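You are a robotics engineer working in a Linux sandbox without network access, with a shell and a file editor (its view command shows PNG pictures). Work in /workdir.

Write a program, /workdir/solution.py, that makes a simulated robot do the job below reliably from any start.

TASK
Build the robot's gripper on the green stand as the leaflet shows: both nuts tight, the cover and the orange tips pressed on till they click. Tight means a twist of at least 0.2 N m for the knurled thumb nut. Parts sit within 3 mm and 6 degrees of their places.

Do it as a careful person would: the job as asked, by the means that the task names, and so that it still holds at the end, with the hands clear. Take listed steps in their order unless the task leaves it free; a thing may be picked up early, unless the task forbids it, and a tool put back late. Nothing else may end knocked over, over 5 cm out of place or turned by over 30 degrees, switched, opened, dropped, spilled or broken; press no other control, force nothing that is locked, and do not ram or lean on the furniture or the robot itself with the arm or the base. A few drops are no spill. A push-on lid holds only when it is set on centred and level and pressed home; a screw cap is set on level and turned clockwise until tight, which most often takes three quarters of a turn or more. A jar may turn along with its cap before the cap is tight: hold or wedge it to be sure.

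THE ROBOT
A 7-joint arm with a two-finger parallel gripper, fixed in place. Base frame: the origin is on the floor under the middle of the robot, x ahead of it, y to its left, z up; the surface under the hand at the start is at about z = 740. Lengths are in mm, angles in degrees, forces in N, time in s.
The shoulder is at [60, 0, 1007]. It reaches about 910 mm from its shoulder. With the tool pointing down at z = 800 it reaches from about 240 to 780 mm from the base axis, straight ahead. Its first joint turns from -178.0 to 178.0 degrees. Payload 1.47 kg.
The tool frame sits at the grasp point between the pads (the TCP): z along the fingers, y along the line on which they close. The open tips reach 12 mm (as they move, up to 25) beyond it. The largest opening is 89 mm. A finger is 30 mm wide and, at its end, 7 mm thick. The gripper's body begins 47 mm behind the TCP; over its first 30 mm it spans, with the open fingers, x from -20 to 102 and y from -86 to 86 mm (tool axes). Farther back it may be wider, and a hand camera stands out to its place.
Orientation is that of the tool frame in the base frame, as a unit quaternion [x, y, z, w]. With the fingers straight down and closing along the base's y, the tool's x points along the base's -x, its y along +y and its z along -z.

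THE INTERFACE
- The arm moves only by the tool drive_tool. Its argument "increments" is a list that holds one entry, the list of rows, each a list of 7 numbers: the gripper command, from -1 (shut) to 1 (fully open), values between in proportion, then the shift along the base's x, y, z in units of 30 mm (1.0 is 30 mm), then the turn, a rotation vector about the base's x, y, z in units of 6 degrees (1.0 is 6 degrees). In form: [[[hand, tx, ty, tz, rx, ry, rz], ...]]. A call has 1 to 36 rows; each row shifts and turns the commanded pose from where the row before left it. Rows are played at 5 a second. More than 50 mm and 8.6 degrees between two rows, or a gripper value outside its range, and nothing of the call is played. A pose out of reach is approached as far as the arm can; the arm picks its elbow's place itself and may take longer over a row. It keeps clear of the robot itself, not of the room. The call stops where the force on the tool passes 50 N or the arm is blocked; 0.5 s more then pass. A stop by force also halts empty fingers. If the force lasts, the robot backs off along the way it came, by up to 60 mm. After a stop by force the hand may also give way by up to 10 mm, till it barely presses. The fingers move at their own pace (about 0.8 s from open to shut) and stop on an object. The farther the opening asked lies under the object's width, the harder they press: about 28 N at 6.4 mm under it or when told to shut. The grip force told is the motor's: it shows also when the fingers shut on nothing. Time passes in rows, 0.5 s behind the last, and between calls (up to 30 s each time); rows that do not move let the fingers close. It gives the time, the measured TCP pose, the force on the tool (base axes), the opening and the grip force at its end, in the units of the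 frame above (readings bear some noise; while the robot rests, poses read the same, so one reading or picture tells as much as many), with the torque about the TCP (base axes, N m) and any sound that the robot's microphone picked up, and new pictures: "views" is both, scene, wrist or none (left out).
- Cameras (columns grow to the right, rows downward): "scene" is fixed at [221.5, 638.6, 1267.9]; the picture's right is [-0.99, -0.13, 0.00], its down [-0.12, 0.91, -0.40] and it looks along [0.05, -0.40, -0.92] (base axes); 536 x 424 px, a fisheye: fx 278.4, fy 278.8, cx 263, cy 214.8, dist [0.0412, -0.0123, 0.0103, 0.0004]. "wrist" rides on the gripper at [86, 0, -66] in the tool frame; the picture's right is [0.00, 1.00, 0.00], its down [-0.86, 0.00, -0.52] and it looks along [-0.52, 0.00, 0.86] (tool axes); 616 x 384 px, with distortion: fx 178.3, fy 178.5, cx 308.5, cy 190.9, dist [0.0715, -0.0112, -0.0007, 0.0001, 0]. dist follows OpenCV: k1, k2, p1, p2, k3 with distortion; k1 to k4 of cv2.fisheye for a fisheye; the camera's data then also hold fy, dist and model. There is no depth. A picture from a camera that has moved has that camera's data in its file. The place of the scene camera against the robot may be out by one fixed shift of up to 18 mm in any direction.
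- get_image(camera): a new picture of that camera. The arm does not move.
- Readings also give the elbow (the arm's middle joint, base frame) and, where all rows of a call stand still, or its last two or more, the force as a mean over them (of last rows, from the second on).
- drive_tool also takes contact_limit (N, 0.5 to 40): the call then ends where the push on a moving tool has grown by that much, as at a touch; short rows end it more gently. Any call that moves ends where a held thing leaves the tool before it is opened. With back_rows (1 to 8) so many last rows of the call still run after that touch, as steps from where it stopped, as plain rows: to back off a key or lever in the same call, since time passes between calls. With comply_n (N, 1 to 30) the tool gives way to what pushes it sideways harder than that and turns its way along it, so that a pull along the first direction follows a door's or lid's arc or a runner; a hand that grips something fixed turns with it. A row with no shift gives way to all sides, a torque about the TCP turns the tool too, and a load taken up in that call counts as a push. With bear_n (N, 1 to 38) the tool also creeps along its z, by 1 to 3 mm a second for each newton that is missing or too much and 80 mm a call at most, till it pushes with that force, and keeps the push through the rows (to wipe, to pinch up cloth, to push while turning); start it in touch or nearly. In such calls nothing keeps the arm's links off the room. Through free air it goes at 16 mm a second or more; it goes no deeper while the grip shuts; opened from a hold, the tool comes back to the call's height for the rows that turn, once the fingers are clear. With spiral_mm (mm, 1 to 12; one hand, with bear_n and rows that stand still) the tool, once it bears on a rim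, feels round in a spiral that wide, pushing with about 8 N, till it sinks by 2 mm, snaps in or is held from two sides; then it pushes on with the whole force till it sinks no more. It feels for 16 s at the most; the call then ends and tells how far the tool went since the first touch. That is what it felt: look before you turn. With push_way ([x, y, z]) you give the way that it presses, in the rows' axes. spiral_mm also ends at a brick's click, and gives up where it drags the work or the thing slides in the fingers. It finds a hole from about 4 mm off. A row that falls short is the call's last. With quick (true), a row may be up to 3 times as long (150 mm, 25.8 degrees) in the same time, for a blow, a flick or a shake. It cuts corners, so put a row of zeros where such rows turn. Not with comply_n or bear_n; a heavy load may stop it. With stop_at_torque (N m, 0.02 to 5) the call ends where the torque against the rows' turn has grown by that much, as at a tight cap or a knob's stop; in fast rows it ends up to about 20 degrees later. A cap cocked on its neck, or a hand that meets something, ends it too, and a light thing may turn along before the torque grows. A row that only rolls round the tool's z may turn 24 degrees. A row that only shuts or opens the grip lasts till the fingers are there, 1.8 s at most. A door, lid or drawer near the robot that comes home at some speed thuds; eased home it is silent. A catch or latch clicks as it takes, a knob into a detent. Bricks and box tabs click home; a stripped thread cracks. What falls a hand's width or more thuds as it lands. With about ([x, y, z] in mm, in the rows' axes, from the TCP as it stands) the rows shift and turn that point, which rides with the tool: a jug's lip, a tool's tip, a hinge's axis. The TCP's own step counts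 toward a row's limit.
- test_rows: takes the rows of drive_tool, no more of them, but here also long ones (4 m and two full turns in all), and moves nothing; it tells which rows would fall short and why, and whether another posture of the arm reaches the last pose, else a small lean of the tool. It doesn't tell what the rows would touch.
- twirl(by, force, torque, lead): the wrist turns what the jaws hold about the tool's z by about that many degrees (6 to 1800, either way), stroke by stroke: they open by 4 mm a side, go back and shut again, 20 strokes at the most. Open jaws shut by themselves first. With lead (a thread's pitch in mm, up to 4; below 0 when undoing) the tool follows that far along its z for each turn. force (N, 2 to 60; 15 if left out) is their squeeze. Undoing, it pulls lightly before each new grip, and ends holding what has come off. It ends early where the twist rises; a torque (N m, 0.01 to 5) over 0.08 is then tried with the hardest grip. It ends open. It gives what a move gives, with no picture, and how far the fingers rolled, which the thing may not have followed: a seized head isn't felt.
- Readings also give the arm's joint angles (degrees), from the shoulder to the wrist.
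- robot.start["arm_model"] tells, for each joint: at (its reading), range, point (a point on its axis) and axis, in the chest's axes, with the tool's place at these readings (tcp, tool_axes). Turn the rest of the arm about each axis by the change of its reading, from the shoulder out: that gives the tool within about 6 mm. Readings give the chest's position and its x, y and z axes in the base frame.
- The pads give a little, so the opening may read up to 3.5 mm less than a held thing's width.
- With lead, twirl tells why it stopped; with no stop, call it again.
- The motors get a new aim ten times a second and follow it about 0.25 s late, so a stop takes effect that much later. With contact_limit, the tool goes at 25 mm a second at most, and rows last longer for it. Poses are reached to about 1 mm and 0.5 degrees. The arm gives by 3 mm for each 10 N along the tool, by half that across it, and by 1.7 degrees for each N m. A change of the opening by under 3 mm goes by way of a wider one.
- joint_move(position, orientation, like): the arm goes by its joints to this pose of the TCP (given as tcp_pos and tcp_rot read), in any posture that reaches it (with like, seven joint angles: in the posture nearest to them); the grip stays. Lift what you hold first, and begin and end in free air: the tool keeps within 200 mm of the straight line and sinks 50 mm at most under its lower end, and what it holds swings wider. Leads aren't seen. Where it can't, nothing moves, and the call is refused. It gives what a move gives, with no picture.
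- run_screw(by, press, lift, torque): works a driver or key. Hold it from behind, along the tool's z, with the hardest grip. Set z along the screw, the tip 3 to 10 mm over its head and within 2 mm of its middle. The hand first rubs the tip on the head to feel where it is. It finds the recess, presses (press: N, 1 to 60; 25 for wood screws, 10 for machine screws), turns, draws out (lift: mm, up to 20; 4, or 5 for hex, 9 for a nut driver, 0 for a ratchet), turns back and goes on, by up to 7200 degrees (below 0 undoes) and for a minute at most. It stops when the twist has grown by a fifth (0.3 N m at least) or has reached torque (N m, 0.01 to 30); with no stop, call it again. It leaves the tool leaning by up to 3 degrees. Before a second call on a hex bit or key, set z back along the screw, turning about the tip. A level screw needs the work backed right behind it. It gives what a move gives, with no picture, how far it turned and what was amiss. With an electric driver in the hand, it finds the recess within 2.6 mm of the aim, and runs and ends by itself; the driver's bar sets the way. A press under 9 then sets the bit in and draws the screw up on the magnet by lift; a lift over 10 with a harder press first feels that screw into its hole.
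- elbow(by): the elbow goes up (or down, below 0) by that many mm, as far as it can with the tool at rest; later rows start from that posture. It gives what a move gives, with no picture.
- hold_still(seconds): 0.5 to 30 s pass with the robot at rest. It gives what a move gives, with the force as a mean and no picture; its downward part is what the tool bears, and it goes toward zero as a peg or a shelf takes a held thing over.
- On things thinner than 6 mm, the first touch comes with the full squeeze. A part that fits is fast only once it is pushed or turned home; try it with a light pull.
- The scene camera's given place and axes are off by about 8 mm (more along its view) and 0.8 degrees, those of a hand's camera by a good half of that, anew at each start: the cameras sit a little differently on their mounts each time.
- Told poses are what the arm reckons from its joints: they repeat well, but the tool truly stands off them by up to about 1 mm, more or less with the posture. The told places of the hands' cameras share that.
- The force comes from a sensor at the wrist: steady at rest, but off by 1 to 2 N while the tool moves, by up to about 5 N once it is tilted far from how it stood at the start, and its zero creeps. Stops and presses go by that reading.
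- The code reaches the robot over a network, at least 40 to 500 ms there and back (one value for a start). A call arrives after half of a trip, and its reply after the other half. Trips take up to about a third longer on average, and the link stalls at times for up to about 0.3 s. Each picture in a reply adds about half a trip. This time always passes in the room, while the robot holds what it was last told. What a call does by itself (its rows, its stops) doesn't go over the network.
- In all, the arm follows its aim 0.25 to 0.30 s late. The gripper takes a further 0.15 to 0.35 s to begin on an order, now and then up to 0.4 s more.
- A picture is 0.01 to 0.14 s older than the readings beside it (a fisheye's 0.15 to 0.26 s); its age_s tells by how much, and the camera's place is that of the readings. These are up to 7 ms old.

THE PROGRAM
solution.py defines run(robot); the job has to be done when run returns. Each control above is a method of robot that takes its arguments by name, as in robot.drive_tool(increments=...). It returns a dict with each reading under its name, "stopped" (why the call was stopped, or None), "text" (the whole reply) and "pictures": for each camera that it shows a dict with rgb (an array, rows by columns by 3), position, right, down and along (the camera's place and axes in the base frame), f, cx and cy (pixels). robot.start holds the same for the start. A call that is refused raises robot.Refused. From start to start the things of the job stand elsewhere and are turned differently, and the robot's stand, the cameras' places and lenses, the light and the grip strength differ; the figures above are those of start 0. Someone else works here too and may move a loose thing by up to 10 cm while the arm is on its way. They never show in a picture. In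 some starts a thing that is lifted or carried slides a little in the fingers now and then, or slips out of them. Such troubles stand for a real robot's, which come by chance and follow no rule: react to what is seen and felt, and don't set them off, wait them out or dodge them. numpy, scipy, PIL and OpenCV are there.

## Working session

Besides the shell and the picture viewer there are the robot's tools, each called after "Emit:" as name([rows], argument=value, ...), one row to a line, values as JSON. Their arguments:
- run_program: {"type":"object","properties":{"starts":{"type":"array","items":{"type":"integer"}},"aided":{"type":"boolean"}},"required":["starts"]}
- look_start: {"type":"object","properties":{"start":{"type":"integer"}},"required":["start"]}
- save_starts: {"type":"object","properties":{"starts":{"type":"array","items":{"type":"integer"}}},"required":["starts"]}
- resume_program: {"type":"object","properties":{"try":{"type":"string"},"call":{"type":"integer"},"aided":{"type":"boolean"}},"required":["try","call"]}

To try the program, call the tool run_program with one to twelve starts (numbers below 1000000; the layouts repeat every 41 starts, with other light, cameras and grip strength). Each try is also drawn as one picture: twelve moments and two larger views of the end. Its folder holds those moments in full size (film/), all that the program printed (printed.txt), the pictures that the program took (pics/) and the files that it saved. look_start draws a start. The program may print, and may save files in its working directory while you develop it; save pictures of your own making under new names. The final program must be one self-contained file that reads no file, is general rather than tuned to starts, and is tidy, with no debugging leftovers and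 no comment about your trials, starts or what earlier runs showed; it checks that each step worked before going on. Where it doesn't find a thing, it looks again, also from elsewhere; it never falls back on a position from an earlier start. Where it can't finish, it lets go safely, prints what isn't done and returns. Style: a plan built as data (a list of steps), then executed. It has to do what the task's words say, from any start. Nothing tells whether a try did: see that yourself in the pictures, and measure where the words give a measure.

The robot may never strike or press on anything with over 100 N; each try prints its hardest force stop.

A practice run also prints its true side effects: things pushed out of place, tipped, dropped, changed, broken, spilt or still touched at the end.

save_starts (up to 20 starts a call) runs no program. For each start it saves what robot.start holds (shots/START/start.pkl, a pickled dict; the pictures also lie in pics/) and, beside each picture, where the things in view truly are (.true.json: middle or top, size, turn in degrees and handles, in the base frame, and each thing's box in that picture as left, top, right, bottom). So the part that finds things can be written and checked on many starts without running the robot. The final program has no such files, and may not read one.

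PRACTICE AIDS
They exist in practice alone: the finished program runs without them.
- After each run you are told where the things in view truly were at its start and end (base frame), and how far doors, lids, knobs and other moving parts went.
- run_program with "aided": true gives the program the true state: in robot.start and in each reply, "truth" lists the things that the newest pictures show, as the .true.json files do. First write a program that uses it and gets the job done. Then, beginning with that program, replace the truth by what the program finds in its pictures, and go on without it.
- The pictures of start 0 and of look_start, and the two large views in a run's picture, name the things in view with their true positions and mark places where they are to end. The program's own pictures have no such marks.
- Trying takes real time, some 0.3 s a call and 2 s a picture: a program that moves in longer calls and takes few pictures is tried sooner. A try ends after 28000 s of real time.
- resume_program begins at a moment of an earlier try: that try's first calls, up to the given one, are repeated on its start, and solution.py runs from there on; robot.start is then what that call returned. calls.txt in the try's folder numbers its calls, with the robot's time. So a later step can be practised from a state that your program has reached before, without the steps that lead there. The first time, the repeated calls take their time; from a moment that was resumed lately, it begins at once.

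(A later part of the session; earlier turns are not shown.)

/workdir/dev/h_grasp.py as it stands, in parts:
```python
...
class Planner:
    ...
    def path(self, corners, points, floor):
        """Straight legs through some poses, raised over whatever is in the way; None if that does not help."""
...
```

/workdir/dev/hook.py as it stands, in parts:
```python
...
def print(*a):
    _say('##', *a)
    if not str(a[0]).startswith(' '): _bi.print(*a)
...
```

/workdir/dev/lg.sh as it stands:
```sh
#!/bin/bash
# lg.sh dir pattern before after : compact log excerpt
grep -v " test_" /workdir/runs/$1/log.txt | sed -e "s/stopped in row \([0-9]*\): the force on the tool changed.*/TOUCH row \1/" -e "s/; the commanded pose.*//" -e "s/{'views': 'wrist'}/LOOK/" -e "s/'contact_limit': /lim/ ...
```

Emit:
run_program(starts=[156,157,158,159,160,161,162,164,165,166,167,168], aided=true)

```text
start 156: the program ran to its end; ended at 2030 s after 720 calls; force stops 0; side effects: gr finger1 on the floor; picture: runs/023_start156/film.png
truly, at the start (base frame, mm): brass centring ring middle [299.0, 671.0, 754.0], turned -23.0 degrees; steel dowel pin middle [230.0, 635.0, 762.0], turned 25.0 degrees; steel dowel pin middle [250.0, 591.0, 762.0], turned 25.0 degrees; black gripper housing middle [118.0, 571.0, 764.0], turned 155.0 degrees; brass pinion middle [605.0, 416.0, 747.0], turned -51.0 degrees; toothed steel jaw middle [351.0, 410.0, 762.0], turned -47.0 degrees; aluminium gripper finger middle [508.0, 236.0, 771.0], turned 83.0 degrees; toothed steel jaw middle [414.0, 354.0, 762.0], turned 64.0 degrees; aluminium gripper finger middle [652.0, 340.0, 771.0], turned 26.0 degrees; blue gripper cover middle [578.0, 279.0, 756.0], turned -58.0 degrees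; knurled thumb nut middle [365.0, 613.0, 758.0], turned -37.0 degrees; orange grip tip middle [609.0, 77.0, 751.0], turned 111.0 degrees; knurled thumb nut middle [554.0, 482.0, 758.0], turned 143.0 degrees; orange grip tip middle [466.0, 170.0, 751.0], turned -78.0 degrees; dowel block middle [240.0, 613.0, 748.0], turned -65.0 degrees
truly, at the end (base frame, mm): black gripper housing middle [439.0, 466.0, 793.0], turned 135.0 degrees; aluminium gripper finger middle [413.0, 493.0, 852.0], turned -45.0 degrees; toothed steel jaw middle [451.0, 453.0, 818.0], turned 135.0 degrees; blue gripper cover middle [439.0, 466.0, 814.0], turned 135.0 degrees; knurled thumb nut middle [378.0, 525.0, 798.0], turned 33.0 degrees; orange grip tip middle [609.0, 77.0, 751.0], turned 111.0 degrees; knurled thumb nut middle [499.0, 405.0, 798.0], turned 80.0 degrees; orange grip tip middle [466.0, 170.0, 751.0], turned -78.0 degrees; cover rest middle [578.0, 279.0, 746.0], turned -58.0 degrees; dowel block middle [240.0, 613.0, 748.0], turned -65.0 degrees; gripper leaflet middle [611.0, 637.0, 873.0], turned -45.0 degrees
Setback: the dowel pin slipped out of the fingers.
Setback: the jaw is not where it was.
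Setback: the jaw slipped out of the fingers.
Setback: the finger slipped out of the fingers.
Setback: the finger is not where it was.
Setback: the finger is not where it was.
Setback: the finger is not where it was.
Setback: the finger is not between the fingers as it should be.
Setback: the finger is not between the fingers as it should be.
Stopped: a finger is not to be found. Not done: finger, orange tip, orange tip.

start 157: the simulator could not run this start; take another

start 158: the simulator could not run this start; take another

start 159: the simulator could not run this start; take another

start 160: the program ran to its end; ended at 1974 s after 804 calls; force stops 0; side effects: none; picture: runs/023_start160/film.png
truly, at the start (base frame, mm): brass centring ring middle [521.0, 448.0, 754.0], turned 80.0 degrees; steel dowel pin middle [228.0, 680.0, 762.0], turned 65.0 degrees; steel dowel pin middle [271.0, 660.0, 762.0], turned 65.0 degrees; black gripper housing middle [144.0, 583.0, 764.0], turned -46.0 degrees; brass pinion middle [380.0, 433.0, 747.0], turned -76.0 degrees; toothed steel jaw middle [311.0, 412.0, 762.0], turned -133.0 degrees; aluminium gripper finger middle [419.0, 393.0, 771.0], turned -20.0 degrees; toothed steel jaw middle [355.0, 272.0, 762.0], turned -115.0 degrees; aluminium gripper finger middle [615.0, 420.0, 771.0], turned 133.0 degrees; blue gripper cover middle [523.0, 319.0, 756.0], turned -47.0 degrees; knurled thumb nut middle [157.0, 698.0, 758.0], turned -47.0 degrees; orange grip tip middle [602.0, 347.0, 751.0], turned -172.0 degrees; knurled thumb nut middle [116.0, 760.0, 758.0], turned 51.0 degrees; orange grip tip middle [563.0, 187.0, 751.0], turned -109.0 degrees; dowel block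 middle [249.0, 670.0, 748.0], turned -25.0 degrees
truly, at the end (base frame, mm): black gripper housing middle [368.0, 536.0, 793.0], turned -45.0 degrees; aluminium gripper finger middle [342.0, 563.0, 852.0], turned -45.0 degrees; aluminium gripper finger middle [393.0, 511.0, 852.0], turned 135.0 degrees; blue gripper cover middle [368.0, 536.0, 814.0], turned 135.0 degrees; knurled thumb nut middle [428.0, 476.0, 798.0], turned 12.0 degrees; orange grip tip middle [347.0, 559.0, 880.0], turned -46.0 degrees; knurled thumb nut middle [308.0, 596.0, 798.0], turned 117.0 degrees; orange grip tip middle [389.0, 515.0, 880.0], turned -45.0 degrees; dowel block middle [250.0, 670.0, 748.0], turned -25.0 degrees; cover rest middle [523.0, 319.0, 746.0], turned -47.0 degrees; gripper leaflet middle [604.0, 636.0, 873.0], turned -46.0 degrees
Setback: the jaw slipped out of the fingers.
Setback: the cover slipped out of the fingers.
Setback: the cover lay where the hand could not grip it.
Setback: the cover lay where the hand could not grip it.
Setback: the finger slipped out of the fingers.
Setback: the finger is not between the fingers as it should be.
The gripper is built.

start 161: the program ran to its end; ended at 3061 s after 1167 calls; force stops 3, the hardest at 57 N; side effects: none; picture: runs/023_start161/film.png
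truly, at the start (base frame, mm): brass centring ring middle [300.0, 572.0, 754.0], turned 11.0 degrees; steel dowel pin middle [283.0, 708.0, 762.0], turned 19.0 degrees; steel dowel pin middle [299.0, 663.0, 762.0], turned 19.0 degrees; black gripper housing middle [144.0, 573.0, 764.0], turned -32.0 degrees; brass pinion middle [342.0, 272.0, 747.0], turned 5.0 degrees; toothed steel jaw middle [429.0, 331.0, 762.0], turned -128.0 degrees; aluminium gripper finger middle [540.0, 185.0, 771.0], turned -50.0 degrees; toothed steel jaw middle [448.0, 223.0, 762.0], turned -150.0 degrees; aluminium gripper finger middle [641.0, 172.0, 771.0], turned -119.0 degrees; blue gripper cover middle [570.0, 296.0, 756.0], turned -29.0 degrees; knurled thumb nut middle [304.0, 401.0, 758.0], turned 178.0 degrees; orange grip tip middle [558.0, 106.0, 751.0], turned 95.0 degrees; knurled thumb nut middle [263.0, 792.0, 758.0], turned 99.0 degrees; orange grip tip middle [697.0, 424.0, 751.0], turned -178.0 degrees; cover rest middle [570.0, 296.0, 746.0], turned -29.0 degrees; gripper leaflet middle [550.0, 657.0, 873.0], turned -45.0 degrees
truly, at the end (base frame, mm): black gripper housing middle [439.0, 465.0, 793.0], turned -46.0 degrees; brass pinion middle [439.0, 465.0, 803.0], turned 7.0 degrees; toothed steel jaw middle [426.0, 478.0, 818.0], turned -45.0 degrees; aluminium gripper finger middle [413.0, 492.0, 852.0], turned -45.0 degrees; toothed steel jaw middle [451.0, 453.0, 818.0], turned 135.0 degrees; aluminium gripper finger middle [465.0, 439.0, 852.0], turned 134.0 degrees; blue gripper cover middle [456.0, 538.0, 755.0], turned 135.0 degrees; knurled thumb nut middle [378.0, 525.0, 798.0], turned -108.0 degrees; orange grip tip middle [460.0, 444.0, 880.0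], turned 135.0 degrees; knurled thumb nut middle [499.0, 405.0, 798.0], turned -158.0 degrees; orange grip tip middle [417.0, 488.0, 881.0], turned 135.0 degrees; cover rest middle [570.0, 296.0, 746.0], turned -29.0 degrees; gripper leaflet middle [550.0, 657.0, 873.0], turned -44.0 degrees; dowel block middle [291.0, 685.0, 748.0], turned -71.0 degrees
Setback: the housing slipped out of the fingers.
Setback: the thumb nut slipped out of the fingers.
Setback: the thumb nut lay where the hand could not grip it.
Setback: the thumb nut lay where the hand could not grip it.
Setback: the thumb nut is not where it was.
Setback: the thumb nut is not where it was.
Setback: the jaw slipped out of the fingers.
Setback: the cover slipped out of the fingers.
Setback: the cover lay where the hand could not grip it.
Setback: the cover is where the fingertips cannot get at it.
Setback: the cover is not between the fingers as it should be.
Setback: the cover is where the fingertips cannot get at it.
Setback: the cover is not between the fingers as it should be.
Setback: the cover is where the fingertips cannot get at it.
Setback: the cover is not between the fingers as it should be.
Setback: the cover lay where the hand could not grip it.
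Setback: the cover is where the fingertips cannot get at it.
Setback: the cover is where the fingertips cannot get at it.
Setback: the orange tip has slid in the fingers.
Setback: the orange tip slipped out of the fingers.
The gripper is built.

start 162: the simulator could not run this start; take another

start 164: the program ran to its end; ended at 4820 s after 1582 calls; force stops 0; side effects: none; picture: runs/023_start164/film.png
truly, at the start (base frame, mm): brass centring ring middle [105.0, 670.0, 754.0], turned -58.0 degrees; steel dowel pin middle [151.0, 604.0, 762.0], turned 39.0 degrees; steel dowel pin middle [181.0, 567.0, 762.0], turned 39.0 degrees; black gripper housing middle [36.0, 488.0, 764.0], turned -36.0 degrees; brass pinion middle [294.0, 195.0, 747.0], turned -171.0 degrees; toothed steel jaw middle [223.0, 432.0, 762.0], turned 134.0 degrees; aluminium gripper finger middle [373.0, 147.0, 771.0], turned 57.0 degrees; toothed steel jaw middle [250.0, 280.0, 762.0], turned -87.0 degrees; aluminium gripper finger middle [585.0, 300.0, 771.0], turned 70.0 degrees; blue gripper cover middle [515.0, 235.0, 756.0], turned -51.0 degrees; knurled thumb nut middle [141.0, 503.0, 758.0], turned -176.0 degrees; orange grip tip middle [390.0, 269.0, 751.0], turned -23.0 degrees; knurled thumb nut middle [453.0, 423.0, 758.0], turned -22.0 degrees; orange grip tip middle [460.0, 23.0, 751.0], turned 159.0 degrees; dowel block middle [166.0, 585.0, 748.0], turned -51.0 degrees
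truly, at the end (base frame, mm): black gripper housing middle [332.0, 430.0, 793.0], turned -45.0 degrees; brass pinion middle [332.0, 430.0, 803.0], turned -171.0 degrees; toothed steel jaw middle [321.0, 442.0, 818.0], turned -45.0 degrees; aluminium gripper finger middle [373.0, 147.0, 771.0], turned 57.0 degrees; toothed steel jaw middle [344.0, 418.0, 818.0], turned 135.0 degrees; aluminium gripper finger middle [585.0, 300.0, 771.0], turned 70.0 degrees; blue gripper cover middle [296.0, 389.0, 759.0], turned 135.0 degrees; knurled thumb nut middle [272.0, 490.0, 798.0], turned -123.0 degrees; orange grip tip middle [390.0, 269.0, 751.0], turned -23.0 degrees; knurled thumb nut middle [393.0, 370.0, 798.0], turned 68.0 degrees; orange grip tip middle [460.0, 23.0, 751.0], turned 159.0 degrees; dowel block middle [166.0, 585.0, 748.0], turned -51.0 degrees; gripper leaflet middle [498.0, 588.0, 873.0], turned -43.0 degrees; cover rest middle [515.0, 235.0, 746.0], turned -51.0 degrees
Setback: the jaw slipped out of the fingers.
Setback: the cover slipped out of the fingers.
Setback: the cover is where the fingertips cannot get at it.
Setback: the cover is where the fingertips cannot get at it.
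Setback: the cover is where the fingertips cannot get at it.
Setback: the cover lay where the hand could not grip it.
Setback: the cover is not between the fingers as it should be.
Setback: the cover is not between the fingers as it should be.
Setback: the cover lay where the hand could not grip it.
Setback: the cover is where the fingertips cannot get at it.
Setback: the cover is where the fingertips cannot get at it.
Setback: the cover is where the fingertips cannot get at it.
Setback: the cover is where the fingertips cannot get at it.
Setback: the cover lay where the hand could not grip it.
Setback: the cover lay where the hand could not grip it.
Setback: the cover lay where the hand could not grip it.
Setback: the cover lay where the hand could not grip it.
Setback: the cover is where the fingertips cannot get at it.
Setback: the cover is where the fingertips cannot get at it.
Setback: the cover lay where the hand could not grip it.
Setback: the cover lay where the hand could not grip it.
Setback: the cover lay where the hand could not grip it.
Stopped: a cover is not to be found. Not done: cover, finger, finger, orange tip, orange tip.

start 165: the program ran to its end; ended at 1058 s after 383 calls; force stops 0; side effects: none; picture: runs/023_start165/film.png
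truly, at the start (base frame, mm): brass centring ring middle [1.0, 561.0, 754.0], turned -55.0 degrees; steel dowel pin middle [161.0, 647.0, 762.0], turned 63.0 degrees; black gripper housing middle [166.0, 480.0, 764.0], turned -127.0 degrees; brass pinion middle [391.0, 461.0, 747.0], turned 164.0 degrees; toothed steel jaw middle [255.0, 638.0, 762.0], turned 32.0 degrees; aluminium gripper finger middle [519.0, 372.0, 771.0], turned -97.0 degrees; toothed steel jaw middle [397.0, 186.0, 762.0], turned -143.0 degrees; aluminium gripper finger middle [435.0, 94.0, 771.0], turned 95.0 degrees; blue gripper cover middle [510.0, 211.0, 756.0], turned -48.0 degrees; knurled thumb nut middle [245.0, 746.0, 758.0], turned -18.0 degrees; orange grip tip middle [358.0, 538.0, 751.0], turned 85.0 degrees; knurled thumb nut middle [84.0, 623.0, 758.0], turned 115.0 degrees; orange grip tip middle [440.0, 422.0, 751.0], turned -169.0 degrees; dowel block middle [140.0, 658.0, 748.0], turned -27.0 degrees
truly, at the end (base frame, mm): brass centring ring middle [335.0, 428.0, 778.0], turned -65.0 degrees; steel dowel pin middle [358.0, 404.0, 773.0], turned 42.0 degrees; steel dowel pin middle [307.0, 455.0, 773.0], turned 46.0 degrees; black gripper housing middle [166.0, 480.0, 764.0], turned -127.0 degrees; brass pinion middle [391.0, 461.0, 747.0], turned 164.0 degrees; toothed steel jaw middle [255.0, 638.0, 762.0], turned 32.0 degrees; aluminium gripper finger middle [519.0, 372.0, 771.0], turned -97.0 degrees; toothed steel jaw middle [397.0, 186.0, 762.0], turned -143.0 degrees; aluminium gripper finger middle [435.0, 94.0, 771.0], turned 95.0 degrees; blue gripper cover middle [510.0, 211.0, 756.0], turned -48.0 degrees; knurled thumb nut middle [245.0, 746.0,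 758.0], turned -18.0 degrees; orange grip tip middle [358.0, 538.0, 751.0], turned 85.0 degrees; knurled thumb nut middle [84.0, 623.0, 758.0], turned 115.0 degrees; orange grip tip middle [440.0, 422.0, 751.0], turned -169.0 degrees; cover rest middle [510.0, 211.0, 746.0], turned -48.0 degrees; gripper leaflet middle [505.0, 602.0, 873.0], turned -45.0 degrees
Setback: the centring ring slipped out of the fingers.
Setback: the centring ring is not between the fingers as it should be.
Setback: the centring ring does not sit at the right height.
Stopped: a centring ring is not to be found. Not done: centring ring, housing, thumb nut, thumb nut, pinion, jaw, jaw, cover, finger, finger, orange tip, orange tip.

start 166: the simulator could not run this start; take another

start 167: the program ran to its end; ended at 1584 s after 699 calls; force stops 0; side effects: none; picture: runs/023_start167/film.png
truly, at the start (base frame, mm): brass centring ring middle [461.0, -89.0, 754.0], turned 86.0 degrees; steel dowel pin middle [612.0, -234.0, 762.0], turned -57.0 degrees; steel dowel pin middle [572.0, -261.0, 762.0], turned -57.0 degrees; black gripper housing middle [507.0, -151.0, 764.0], turned -128.0 degrees; brass pinion middle [567.0, -337.0, 747.0], turned 145.0 degrees; toothed steel jaw middle [274.0, -402.0, 762.0], turned 61.0 degrees; aluminium gripper finger middle [375.0, -663.0, 771.0], turned 125.0 degrees; toothed steel jaw middle [146.0, -495.0, 762.0], turned -65.0 degrees; aluminium gripper finger middle [21.0, -577.0, 771.0], turned 3.0 degrees; blue gripper cover middle [302.0, -545.0, 756.0], turned -149.0 degrees; knurled thumb nut middle [418.0, -294.0, 758.0], turned 52.0 degrees; orange grip tip middle [191.0, -448.0, 751.0],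 turned -168.0 degrees; knurled thumb nut middle [822.0, -238.0, 758.0], turned 59.0 degrees; orange grip tip middle [530.0, -427.0, 751.0], turned 87.0 degrees; cover rest middle [302.0, -545.0, 746.0], turned -149.0 degrees; dowel block middle [592.0, -247.0, 748.0], turned -147.0 degrees
truly, at the end (base frame, mm): black gripper housing middle [431.0, -403.0, 793.0], turned 45.0 degrees; aluminium gripper finger middle [456.0, -378.0, 852.0], turned -135.0 degrees; aluminium gripper finger middle [405.0, -429.0, 852.0], turned 45.0 degrees; blue gripper cover middle [431.0, -403.0, 814.0], turned -135.0 degrees; knurled thumb nut middle [490.0, -343.0, 798.0], turned 137.0 degrees; orange grip tip middle [410.0, -425.0, 880.0], turned 45.0 degrees; knurled thumb nut middle [370.0, -463.0, 798.0], turned -130.0 degrees; orange grip tip middle [452.0, -382.0, 880.0], turned 45.0 degrees; cover rest middle [302.0, -545.0, 746.0], turned -149.0 degrees; dowel block middle [592.0, -247.0, 748.0], turned -147.0 degrees; gripper leaflet middle [620.0, -546.0, 873.0], turned -137.0 degrees
Setback: the thumb nut slipped out of the fingers.
Setback: the finger slipped out of the fingers.
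Setback: the orange tip slipped out of the fingers.
The gripper is built.

start 168: the simulator could not run this start; take another
```

```bash
cd /workdir/runs; for s in 156 157 158 159 160 161 162 164 165 166 167 168; do d=023_start$s; if [ -d $d ]; then echo "$s $(ls $d | wc -l) first $(stat -c %y $d/v003.pkl 2>/dev/null| cut -c12-19) last $(stat -c %y $d/log.txt 2>/dev/null | cut -c12-19) $(tail -1 $d/log.txt 2>/dev/null | cut -c1-120)"; else echo $s none; fi; done; for s in 144 145 150 155; do d=022_start$s; echo "$s first $(stat -c %y $d/v003.pkl| cut -c12-19) last $(stat -c %y $d/log.txt | cut -c12-19) $(tail -1 $d/log.txt | cut -c1-100)"; done; df -h /workdir /tmp | cat; free -g; ps aux --sort=-%cpu | head -5
```

```text
156 237 first 05:20:12 last 07:47:58 cpu 2817.459281844
157 84 first 05:20:34 last 06:10:43 ## grasp jaw [-19.2, -4.8, 86.7] y-3 t20 direct False lean 19/0 to t0 w16 h1.5 p1.1 q0.0
158 100 first 05:20:12 last 06:57:43 ## touch pinion [37.5, 7.3, 100.6] y82.6 t0.0 1
159 51 first 05:20:58 last 06:18:01 ## grasp housing [1.5, -69.8, 31.2] y180 t24 direct False lean 23/0 to t0 w56 h0.0 p3.5 q0.1
160 251 first 05:20:11 last 07:43:46 cpu 2272.538568904
161 381 first 05:20:12 last 08:20:16 cpu 3954.3068937350004
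162 105 first 05:20:56 last 07:00:29 ## touch pinion [-34.1, -2.4, 93.3] y90.0 t0.0 1
164 531 first 05:20:58 last 10:51:42 cpu 11565.504193097
165 134 first 05:20:52 last 06:34:06 cpu 880.043440486
166 117 first 05:20:29 last 06:26:00 ## grasp jaw [17.1, 6.1, 87.5] y177 t20 direct False lean 20/0 to t0 w16 h1.5 p1.1 q0.0
167 211 first 05:20:34 last 06:11:02 cpu 297.53176760099996
168 66 first 05:20:34 last 06:19:09 ## grasp housing [3.5, 72.8, 31.4] y-180 t21 direct False lean 42/41 to t0 w56 h9.0 p5.5 q2.1
144 first 03:33:13 last 04:02:15 cpu 95.77934302
145 first 03:32:40 last 04:17:09 cpu 232.36974849700002
150 first 03:32:42 last 04:13:45 cpu 750.1726832960001
155 first 03:33:13 last 04:25:13 cpu 807.02922569
Filesystem      Size  Used Avail Use% Mounted on
/dev/vda        252G   13G   69G  16% /
/dev/vda        252G   13G   69G  16% /
               total        used        free      shared  buff/cache   available
Mem:               3           0           2           0           0           3
Swap:              0           0           0
USER       PID %CPU %MEM    VSZ   RSS TTY      STAT START   TIME COMMAND
agent     9641  3.5  0.0   5932  3116 ?        S    10:54   0:00 bash /dev/fd/3
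root      5922  0.5  0.0      0     0 ?        I    Dec23   3:50 [kdamond.0]
root         1  0.3  0.3  66844 14252 ?        S<Ll Dec23   3:57 /process_api --firecracker-init --addr 0.0.0.0:2024 --max-ws-buffer-size 32768 --block-local-connections --log-vsock-port 5002 --control-vsock-port 5001 --listen-vsock-port 2024 --tcp-readiness-only --auth-required
```

```bash
cd /workdir/runs; for s in 157 158 159 162 166 168; do d=023_start$s; echo "$s lastpic $(ls -t --time-style=+%T -l $d/v*.pkl | head -1 | awk '{print $6,$7}') laststate $(ls -t --time-style=+%T -l $d/s*.pkl | head -1 | awk '{print $6}') end $(stat -c %y $d/log.txt | cut -c12-19)"; done; python - <<'E'
import glob,os
for s in (156,160,161,164,165,167):
    t=sorted(os.path.getmtime(f) for f in glob.glob(f'/workdir/runs/023_start{s}/v*.pkl')); g=sorted(b-a for a,b in zip(t,t[1:]))[-5:]
    print(s,[round(x) for x in g])
E
dmesg 2>/dev/null | grep -i -E "oom|killed" | tail -3; cat 023_start157/printed.txt 2>/dev/null | tail -3; grep -E "^##" 023_start161/log.txt | grep -A70 -m1 "FORCED DROP over cover" | grep -v "## hand\|## gap" | cut -c1-140
```

```text
157 lastpic 05:38:55 023_start157/v263.pkl laststate 06:10:42 end 06:10:43
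158 lastpic 05:43:58 023_start158/v329.pkl laststate 05:44:25 end 06:57:43
159 lastpic 05:30:18 023_start159/v148.pkl laststate 06:17:59 end 06:18:01
162 lastpic 05:47:13 023_start162/v329.pkl laststate 05:47:53 end 07:00:29
166 lastpic 05:51:42 023_start166/v382.pkl laststate 06:25:59 end 06:26:00
168 lastpic 05:31:41 023_start168/v199.pkl laststate 06:19:08 end 06:19:09
156 [522, 555, 761, 770, 1434]
160 [669, 676, 911, 942, 1728]
161 [553, 583, 669, 912, 1016]
164 [591, 595, 608, 920, 1625]
165 [324, 378, 380, 393, 618]
167 [144, 146, 256, 259, 810]
Setback: the pinion has slid in the fingers.
Setback: the jaw slipped out of the fingers.
## FORCED DROP over cover (1.0, 10.2, 3.0)
## lose cover [-7.0, 8.0, 156.0]
## Setback: the cover slipped out of the fingers.
## sight cover 0.57 [-0.1, 9.5, 92.5] y-180 t49 TRUTH d[-0.7, -0.4, 0.5] yaw-0.1 tilt48
## grasp cover [-0.1, 9.5, 92.5] y-180 t49 None
## touch cover [0.0, -6.0, 140.5] y90.1 t0.0 1
## relocate cover 0.61 [-0.4, -0.2, 0.0] TRUTH d[-0.5, 0.0, 0.5] yaw0.2 tilt48
## drag cover [-43.0, -12.0, 0.0]
## lose cover [-0.0, 9.0, 93.0]
## Setback: the cover lay where the hand could not grip it.
## sight cover 0.34 [-5.3, -7.7, 74.0] y-180 t0 TRUTH d[-36.5, 74.8, -60.0] yaw-2.1 tilt20
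## sight cover 0.67 [-41.4, 67.9, 13.0] y178 t21 TRUTH d[-0.4, -0.9, 1.0] yaw0.1 tilt20
## grasp cover [-41.4, 67.9, 13.0] y178 t21 None
## touch cover NONE
## lose cover [-41.0, 68.0, 13.0]
## Setback: the cover is where the fingertips cannot get at it.
## sight cover 0.52 [-3.4, 23.9, 127.4] y9 t33 TRUTH d[-38.4, 43.2, -113.4] yaw-11.4 tilt20
## grasp cover [-3.4, 23.9, 127.4] y9 t33 direct False lean 32/0 to t0 w56 h0.0 p2.0 q0.0
## relocate cover 0.44 [0.8, -0.3, 0.0] TRUTH d[-39.2, 42.8, -113.4] yaw-11.3 tilt20
## relocate cover 0.22 [-0.2, 0.9, 0.0] TRUTH d[-38.5, 42.3, -113.4] yaw-12.5 tilt20
## lose cover [-3.0, 25.0, 127.0]
## Setback: the cover is not between the fingers as it should be.
## sight cover 0.45 [-41.6, 67.7, 12.6] y178 t20 TRUTH d[-0.2, -0.7, 1.4] yaw0.0 tilt20
## grasp cover [-41.6, 67.7, 12.6] y178 t20 None
## touch cover NONE
## lose cover [-42.0, 68.0, 13.0]
## Setback: the cover is where the fingertips cannot get at it.
## sight cover 0.48 [2.5, 25.4, 124.3] y13 t36 TRUTH d[-44.3, 41.7, -110.3] yaw-14.8 tilt20
## grasp cover [2.5, 25.4, 124.3] y13 t36 direct False lean 36/0 to t0 w56 h0.0 p2.2 q0.0
## relocate cover 0.38 [0.5, 0.8, 0.0] TRUTH d[-44.1, 40.7, -110.3] yaw-14.5 tilt20
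## relocate cover 0.14 [0.7, 0.3, 0.0] TRUTH d[-44.3, 40.1, -110.3] yaw-12.4 tilt20
## lose cover [2.0, 26.0, 124.0]
## Setback: the cover is not between the fingers as it should be.
## sight cover 0.37 [-29.6, 92.2, 44.1] y-11 t119 TRUTH d[-12.2, -25.1, -30.1] yaw8.6 tilt20
## sight cover 0.31 [-41.3, 67.6, 12.9] y178 t20 TRUTH d[-0.6, -0.5, 1.1] yaw-0.1 tilt20
## sight cover 0.28 [0.5, -0.3, 74.0] y0 t0 TRUTH d[-42.4, 67.3, -60.0] yaw-2.4 tilt20
## sight cover 0.28 [0.5, -0.3, 74.0] y0 t0 TRUTH d[-42.4, 67.3, -60.0] yaw-2.4 tilt20
## grasp cover [-41.3, 67.6, 12.9] y178 t20 None
## touch cover NONE
## lose cover [-41.0, 68.0, 13.0]
## Setback: the cover is where the fingertips cannot get at it.
## sight cover 0.51 [-0.6, 26.0, 123.4] y10 t33 TRUTH d[-41.2, 41.0, -109.4] yaw-12.1 tilt20
## grasp cover [-0.6, 26.0, 123.4] y10 t33 direct False lean 33/0 to t0 w56 h0.0 p2.0 q0.0
## relocate cover 0.37 [-0.9, -1.1, 0.0] TRUTH d[-41.4, 42.5, -109.4] yaw-12.1 tilt20
## relocate cover 0.16 [-0.0, -1.2, 0.0] TRUTH d[-42.2, 43.3, -109.4] yaw-12.0 tilt20
## lose cover [-0.0, 25.0, 123.0]
## Setback: the cover is not between the fingers as it should be.
## sight cover 0.36 [-5.0, -8.0, 73.0] y180 t0 TRUTH d[-36.8, 75.0, -59.0] yaw-1.7 tilt20
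## sight cover 0.32 [-40.2, 72.2, 16.0] y178 t0 TRUTH d[-1.6, -5.1, -2.0] yaw0.4 tilt20
## sight cover 0.26 [-41.3, 69.9, 19.0] y178 t0 TRUTH d[-0.5, -2.9, -5.0] yaw-0.2 tilt20
## sight cover 0.26 [-41.3, 69.9, 19.0] y178 t0 TRUTH d[-0.5, -2.9, -5.0] yaw-0.2 tilt20
## grasp cover [-40.2, 72.2, 16.0] y178 t0 None
## touch cover [-40.2, 72.2, 44.3] y177.6 t0.0 1
## relocate cover 0.36 [-1.4, 0.3, 0.0] TRUTH d[-0.4, -4.3, -2.0] yaw-2.7 tilt20
## drag cover [12.0, -43.0, 0.0]
## lose cover [-41.0, 71.0, 16.0]
## Setback: the cover lay where the hand could not grip it.
## sight cover 0.59 [-39.3, 63.1, 14.9] y-180 t24 TRUTH d[-0.4, 0.4, 0.1] yaw-0.0 tilt23
## grasp cover [-39.3, 63.1, 14.9] y-180 t24 None
## touch cover NONE
## lose cover [-39.0, 63.0, 15.0]
## Setback: the cover is where the fingertips cannot get at it.
## sight cover 0.45 [-39.3, 63.0, 14.6] y-180 t24 TRUTH d[-0.4, 0.5, 0.4] yaw-0.1 tilt23
## grasp cover [-39.3, 63.0, 14.6] y-180 t24 None
## touch cover NONE
## lose cover [-39.0, 63.0, 15.0]
## Setback: the cover is where the fingertips cannot get at it.
## sight cover 0.31 [-39.2, 62.9, 14.5] y-180 t24 TRUTH d[-0.5, 0.6, 0.5] yaw-0.1 tilt23
## sight cover 0.32 [-0.2, 0.0, 74.0] y-0 t0 TRUTH d[-39.5, 63.5, -59.0] yaw0.5 tilt23
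## sight cover 0.29 [-39.2, 63.0, 14.3] y-180 t24 TRUTH d[-0.5, 0.5, 0.7] yaw-0.1 tilt23
## sight cover 0.29 [-39.2, 63.0, 14.3] y-180 t24 TRUTH d[-0.5, 0.5, 0.7] yaw-0.1 tilt23
```

```bash
cd /workdir/runs; grep -E "^##" 023_start165/log.txt | grep -A40 -m1 "FORCED DROP over" | grep -v "## hand" | cut -c1-140; grep -h -B1 -A0 "force on the tool passed\|passes 50\|N, over" 023_start161/log.txt | cut -c1-220 | head; grep -n "stopped in row" 023_start161/log.txt | grep -v "changed\|left the tool" | cut -c1-260
```

```text
## FORCED DROP over centring ring (-4.8, -2.1, 3.0)
## lose centring ring [-2.0, -5.0, 96.0]
## Setback: the centring ring slipped out of the fingers.
## sight centring ring 0.34 [-2.2, -1.1, 43.7] y31 t90 TRUTH d[3.5, 3.0, -4.7] yaw-0.0 tilt64
## sight centring ring 0.37 [-1.5, -1.0, 30.0] y-0 t0 TRUTH d[2.9, 2.9, 9.0] yaw-0.0 tilt64
## sight centring ring 0.39 [-1.8, -1.1, 30.0] y-0 t0 TRUTH d[3.1, 3.0, 9.0] yaw-0.0 tilt64
## sight centring ring 0.39 [0.7, -0.8, 43.7] y124 t90 TRUTH d[0.6, 2.7, -4.7] yaw-0.0 tilt64
## grasp centring ring [0.7, -0.8, 43.7] y124 t90 direct False lean 57/34 to t0 w28 h12.0 p7.0 q2.0
## relocate centring ring 0.5 [1.3, -0.4, 0.0] TRUTH d[0.5, 2.9, -4.7] yaw0.0 tilt64
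## relocate centring ring 0.41 [-0.3, -0.3, 0.0] TRUTH d[0.3, 3.2, -4.7] yaw-0.0 tilt64
## lose centring ring [1.0, -1.0, 44.0]
## Setback: the centring ring is not between the fingers as it should be.
## sight centring ring 0.26 [-6.6, -27.8, 43.7] y89 t90 TRUTH d[9.3, 28.3, -5.7] yaw0.0 tilt55
## sight centring ring 0.31 [0.6, -1.7, 30.0] y-0 t0 TRUTH d[2.1, 2.1, 8.0] yaw-0.0 tilt55
## sight centring ring 0.25 [0.1, -1.6, 30.0] y-0 t0 TRUTH d[2.7, 2.1, 8.0] yaw-0.0 tilt55
## sight centring ring 0.21 [-4.3, -2.4, 43.7] y15 t90 TRUTH d[7.0, 2.9, -5.7] yaw-0.0 tilt55
## touch centring ring [0.0, 0.0, 68.3] y90.0 t0.0 1
## lose centring ring [0.0, 0.0, 30.0]
## Setback: the centring ring does not sit at the right height.
## sight centring ring 0.27 [-3.3, 26.6, 43.8] y129 t114 TRUTH d[6.1, -26.1, -5.8] yaw-0.0 tilt56
## sight centring ring 0.24 [0.5, -0.4, 37.0] y-0 t0 TRUTH d[2.2, 0.9, 1.0] yaw-0.0 tilt56
## sight centring ring 0.25 [0.8, -0.0, 37.0] y-0 t0 TRUTH d[1.9, 0.5, 1.0] yaw-0.0 tilt56
## sight centring ring 0.23 [0.4, -0.9, 37.0] y-0 t0 TRUTH d[2.3, 1.4, 1.0] yaw-0.0 tilt56
## sight centring ring 0.26 [0.8, -1.0, 37.0] y-0 t0 TRUTH d[1.9, 1.5, 1.0] yaw-0.0 tilt56
## sight centring ring 0.26 [0.8, -1.1, 37.0] y-0 t0 TRUTH d[1.9, 1.6, 1.0] yaw-0.0 tilt56
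## sight centring ring 0.27 [1.1, -0.9, 37.0] y-0 t0 TRUTH d[1.7, 1.4, 1.0] yaw-0.0 tilt56
## sight centring ring 0.24 [0.7, -0.6, 37.0] y-0 t0 TRUTH d[2.0, 1.1, 1.0] yaw-0.0 tilt56
## Stopped: a centring ring is not to be found. Not done: centring ring, housing, thumb nut, thumb nut, pinion, jaw, jaw, cover, finger, fin
253 625.9 drive 16 {'bear_n': 6} [54.6, 43.6, 49.7] y86.9 t3.1 F [34.7, 26.0, 1.8] w 0.0 j7,-6,7 
254 626.9 drive 4  [54.2, 43.6, 49.0] y87.0 t3.2 F [5.6, 4.9, -3.9] w 0.0 j7,-6,7 stopped in row 2: the force on the tool passed its limit at 57 N (the readings are from after the stop); the commanded pose is now the mea
--
## drag thumb nut [-12.0, -43.0, 0.0]
269 693.5 drive 16 {'bear_n': 6} [53.4, 43.5, 49.8] y94.1 t3.2 F [3.8, 3.7, -2.7] w 0.0 j2,-3,-1 stopped in row 16: the force on the tool passed its limit at 52 N (the readings are from after the stop); the commanded pos
--
## drag cover [12.0, -43.0, 0.0]
902 2498.0 drive 16 {'bear_n': 6} [-34.9, 57.0, 48.8] y176.5 t1.7 F [3.3, 1.2, 2.0] w 0.0 j25,-22,-67 stopped in row 14: the force on the tool passed its limit at 56 N (the readings are from after the stop); the commande
137:106 195.9 drive 12 {'spiral_mm': 4, 'bear_n': 8} [0.3, -1.6, 57.2] y150.3 t1.2 F [0.6, -0.2, 0.6] w 28.1 j9,-7,-49 the tool went since the first touch: [-1.2, -1.1, -12.5] | stopped in row 12: it sank and bears again, or is held from two sides; the command
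312:254 626.9 drive 4  [54.2, 43.6, 49.0] y87.0 t3.2 F [5.6, 4.9, -3.9] w 0.0 j7,-6,7 stopped in row 2: the force on the tool passed its limit at 57 N (the readings are from after the stop); the commanded pose is now the measured one
331:269 693.5 drive 16 {'bear_n': 6} [53.4, 43.5, 49.8] y94.1 t3.2 F [3.8, 3.7, -2.7] w 0.0 j2,-3,-1 stopped in row 16: the force on the tool passed its limit at 52 N (the readings are from after the stop); the commanded pose is now the measured one
737:681 1723.6 drive 12 {'spiral_mm': 4, 'bear_n': 8} [36.0, -1.8, 103.1] y-0.5 t1.0 F [0.8, 0.3, -2.1] w 20.1 j-15,9,86 the tool went since the first touch: [-1.0, -1.1, -13.0] | stopped in row 11: it sank and bears again, or is held from two sides; the comma
971:902 2498.0 drive 16 {'bear_n': 6} [-34.9, 57.0, 48.8] y176.5 t1.7 F [3.3, 1.2, 2.0] w 0.0 j25,-22,-67 stopped in row 14: the force on the tool passed its limit at 56 N (the readings are from after the stop); the commanded pose is now the measured one
1106:1023 2833.6 drive 12 {'spiral_mm': 4, 'bear_n': 8} [36.8, -0.7, 126.6] y-0.1 t0.7 F [0.9, -0.2, 0.5] w 29.9 j-25,15,82 the tool went since the first touch: [-0.6, -0.8, -16.0] | stopped in row 12: it sank and bears again, or is held from two sides; the co
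```

```bash
cd /workdir/runs; for s in 158 159 156 164; do echo == $s; grep -E "^##" 023_start$s/log.txt | grep -E "FORCED|sight|grasp|touch|drag|Setb" | awk '/FORCED DROP over/{f=1} f' | tail -$([ $s = 156 ] && echo 32 || echo 12) | cut -c4-135; done; echo; grep -E "^##" 023_start161/log.txt | grep -B8 -m1 "placed cover" | cut -c1-140;  W=170 ../dev/lg.sh 023_start161 "placed cover" 12 0 1
```

```text
== 158
sight dowel pin 0.42 [245.4, 80.3, 17.0] y45 t0 TRUTH d[-1.0, 0.3, 0.0] yaw0.0 tilt0
grasp dowel pin [245.4, 80.3, 17.0] y45 t0 direct True lean 0/0 to t0 w12 h0.0 p0.0 q0.0
grasp centring ring [-276.7, 79.5, 14.0] y45 t0 direct True lean 0/0 to t0 w28 h0.0 p0.0 q0.2
grasp housing [-182.0, -155.0, 23.0] y178 t0 direct True lean 0/0 to t0 w56 h0.0 p0.2 q0.3
grasp thumb nut [-29.0, 65.7, 18.0] y45 t0 direct True lean 0/0 to t0 w25 h0.0 p0.0 q0.2
grasp thumb nut [27.4, 103.9, 18.0] y45 t0 direct True lean 0/0 to t0 w25 h0.0 p0.2 q0.3
grasp pinion [-333.0, -179.1, 6.5] y45 t0 direct True lean 0/0 to t0 w20 h0.0 p0.1 q0.3
FORCED DROP over pinion (-3.2, -9.7, 3.0)
Setback: the pinion slipped out of the fingers.
sight pinion 0.54 [37.5, 7.3, 66.3] y-7 t90 TRUTH d[0.4, -0.4, -0.3] yaw-0.0 tilt90
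grasp pinion [37.5, 7.3, 66.3] y-7 t90 None
touch pinion [37.5, 7.3, 100.6] y82.6 t0.0 1
== 159
FORCED DROP over housing (-9.5, -4.9, 3.0)
Setback: the housing slipped out of the fingers.
sight housing 0.55 [1.5, -69.8, 31.2] y180 t24 TRUTH d[-0.3, -1.1, 1.8] yaw0.1 tilt24
grasp housing [1.5, -69.8, 31.2] y180 t24 direct False lean 23/0 to t0 w56 h0.0 p3.5 q0.1
== 156
grasp finger [167.9, -252.5, 13.0] y-90 t90 direct False lean 16/73 to t0 w30 h1.0 p0.9 q3.8
grasp finger [165.5, -254.4, 13.0] y-97 t90 direct False lean 16/73 to t0 w30 h1.0 p0.8 q3.8
Setback: the finger is not where it was.
sight finger 0.46 [6.4, -32.6, 109.1] y-159 t30 TRUTH d[-43.4, 33.6, 2.9] yaw159.2 tilt0
grasp finger [6.4, -32.6, 109.1] y-159 t30 direct False lean 12/26 to t0 w26 h3.5 p1.0 q1.3
Setback: the finger is not where it was.
sight finger 0.48 [21.1, 96.2, 15.0] y81 t90 TRUTH d[-58.1, -95.2, 97.0] yaw-81.2 tilt0
grasp finger [21.1, 96.2, 15.0] y81 t90 direct False lean 16/73 to t0 w26 h2.5 p3.0 q3.9
Setback: the finger is not where it was.
sight finger 0.6 [32.2, 22.5, 112.1] y-166 t45 TRUTH d[-69.2, -21.5, -0.1] yaw165.9 tilt0
grasp finger [32.2, 22.5, 112.1] y-166 t45 direct False lean 28/65 to t0 w30 h1.0 p2.8 q3.3
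grasp finger [29.5, 21.6, 112.1] y-165 t45 direct False lean 28/65 to t0 w30 h1.0 p2.8 q3.3
Setback: the finger is not between the fingers as it should be.
sight finger 0.25 [177.2, -44.2, 31.0] y172 t0 TRUTH d[-214.2, 45.3, 81.0] yaw-172.3 tilt0
sight finger 0.22 [-150.7, 140.3, 15.0] y-88 t90 TRUTH d[113.7, -139.2, 97.0] yaw88.4 tilt0
sight finger 0.25 [-321.4, 319.1, 15.0] y-91 t90 TRUTH d[284.4, -318.1, 97.0] yaw91.0 tilt0
sight finger 0.24 [79.6, -252.4, 10.0] y90 t113 TRUTH d[-116.6, 253.4, 102.0] yaw-89.7 tilt0
sight finger 0.0 [30.0, 0.0, 112.5] y180 t0 TRUTH d[-67.0, 1.0, -0.5] yaw-179.9 tilt0
sight finger 0.34 [-3.7, 74.5, 31.0] y-83 t0 TRUTH d[-33.3, -73.5, 81.0] yaw83.1 tilt0
sight finger 0.19 [-310.7, -214.0, 31.0] y89 t0 TRUTH d[273.7, 215.1, 81.0] yaw-89.2 tilt0
sight finger 0.19 [-310.7, -214.0, 31.0] y89 t0 TRUTH d[273.7, 215.1, 81.0] yaw-89.2 tilt0
grasp finger [-3.7, 74.5, 31.0] y-83 t0 direct True lean 0/0 to t0 w30 h0.0 p0.0 q0.4
grasp finger [-5.7, 74.7, 31.0] y-89 t0 direct True lean 0/0 to t0 w30 h0.0 p0.0 q0.4
Setback: the finger is not between the fingers as it should be.
sight finger 0.0 [30.0, 0.0, 112.5] y180 t0 TRUTH d[-67.0, 1.0, -0.5] yaw-179.9 tilt0
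sight finger 0.27 [-159.3, -3.1, 31.0] y-177 t0 TRUTH d[122.3, 4.2, 81.0] yaw177.3 tilt0
sight finger 0.22 [393.4, -199.8, 10.0] y90 t113 TRUTH d[-430.4, 200.8, 102.0] yaw-90.0 tilt0
sight finger 0.2 [-295.6, 333.8, 13.0] y17 t90 TRUTH d[258.6, -332.7, 99.0] yaw-16.8 tilt0
sight finger 0.0 [30.0, 0.0, 112.5] y180 t0 TRUTH d[-67.0, 1.0, -0.5] yaw-179.9 tilt0
sight finger 0.29 [-166.8, 41.3, 15.0] y-15 t90 TRUTH d[129.8, -40.2, 97.0] yaw14.7 tilt0
sight finger 0.17 [411.3, 17.8, 15.0] y89 t90 TRUTH d[-448.3, -16.8, 97.0] yaw-89.2 tilt0
sight finger 0.17 [411.3, 17.8, 15.0] y89 t90 TRUTH d[-448.3, -16.8, 97.0] yaw-89.2 tilt0
== 164
grasp cover [3.6, -55.0, 19.0] y-180 t0 None
touch cover [12.2, -63.5, 52.0] y86.0 t30.0 1
drag cover [12.0, -43.0, 0.0]
Setback: the cover lay where the hand could not grip it.
sight cover 0.24 [3.6, -54.2, 18.2] y180 t34 TRUTH d[-0.0, -0.2, 0.8] yaw0.0 tilt33
sight cover 0.25 [3.7, -54.2, 18.2] y180 t34 TRUTH d[-0.1, -0.2, 0.8] yaw0.1 tilt33
sight cover 0.25 [3.6, -54.1, 18.2] y180 t34 TRUTH d[-0.0, -0.3, 0.8] yaw0.0 tilt33
sight cover 0.25 [3.2, -57.7, 19.0] y176 t0 TRUTH d[0.4, 3.3, 0.0] yaw3.7 tilt33
sight cover 0.0 [0.0, 0.0, 74.0] y-0 t0 TRUTH d[3.6, -54.4, -55.0] yaw-0.0 tilt33
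sight cover 0.22 [3.7, -54.0, 18.4] y-180 t34 TRUTH d[-0.1, -0.4, 0.6] yaw-0.1 tilt33
sight cover 0.23 [3.7, -54.1, 18.4] y180 t34 TRUTH d[-0.0, -0.3, 0.6] yaw0.0 tilt33
sight cover 0.23 [3.6, -54.3, 18.2] y180 t34 TRUTH d[-0.0, -0.1, 0.8] yaw0.0 tilt33

## lose cover [-39.0, 63.0, 15.0]
## Setback: the cover is where the fingertips cannot get at it.
## sight cover 0.31 [-39.2, 62.9, 14.5] y-180 t24 TRUTH d[-0.5, 0.6, 0.5] yaw-0.1 tilt23
## sight cover 0.32 [-0.2, 0.0, 74.0] y-0 t0 TRUTH d[-39.5, 63.5, -59.0] yaw0.5 tilt23
## sight cover 0.29 [-39.2, 63.0, 14.3] y-180 t24 TRUTH d[-0.5, 0.5, 0.7] yaw-0.1 tilt23
## sight cover 0.29 [-39.2, 63.0, 14.3] y-180 t24 TRUTH d[-0.5, 0.5, 0.7] yaw-0.1 tilt23
## touch cover [0.0, 0.0, 102.3] y90.0 t0.0 1
## relocate cover 0.48 [-1.6, 0.8, 0.0] TRUTH d[-38.0, 64.1, -59.0] yaw0.6 tilt23
## placed cover TRUTH d[-39.7, 63.5, -59.0] yaw0.1 tilt23
969 2713.2 9  [210.7, 21.8, 138.6] y76.7 t31.2 F [0.9, 0.2, 0.0] w 8.0 j-8,11,-8 
970 2714.3 2 LOOK [210.8, 21.8, 138.6] y76.5 t31.2 F [0.8, 0.4, 0.0] w 8.0 j-7,11,-8 
## sight cover 0.29 [-39.2, 63.0, 14.3] y-180 t24 TRUTH d[-0.5, 0.5, 0.7] yaw-0.1 tilt23
## touch cover [0.0, 0.0, 102.3] y90.0 t0.0 1
972 2747.8 11  [-0.3, -0.2, 139.7] y89.8 t0.2 F [1.2, 0.0, 1.0] w 0.0 j-5,3,3 
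973 2753.5 25 {lim20} [-0.0, 1.0, 100.9] y89.8 t0.2 F [-1.9, -4.6, 14.2] w 0.0 j-7,5,2 
974 2756.5 12 {lim28} [-0.0, 1.9, 101.1] y89.8 t0.4 F [-8.1, -12.2, 32.4] w 0.0 j-7,5,2 
975 2757.9 4  [-0.4, -0.9, 105.1] y89.8 t0.3 F [1.1, -0.2, 0.5] w 0.0 j-7,4,3 
976 2759.2 3  [-0.2, -0.1, 135.3] y89.8 t0.2 F [1.3, -0.3, 0.4] w 0.0 j-7,4,3 
978 2760.5 3  [0.0, -0.2, 146.9] y89.8 t0.1 F [1.4, -0.1, 0.4] w 50.0 j-7,4,3 
979 2761.5 2 LOOK [0.1, -0.2, 146.8] y89.8 t0.1 F [1.3, -0.3, 0.5] w 50.0 j-7,4,3 
## relocate cover 0.48 [-1.6, 0.8, 0.0] TRUTH d[-38.0, 64.1, -59.0] yaw0.6 tilt23
## placed cover TRUTH d[-39.7, 63.5, -59.0] yaw0.1 tilt23
```

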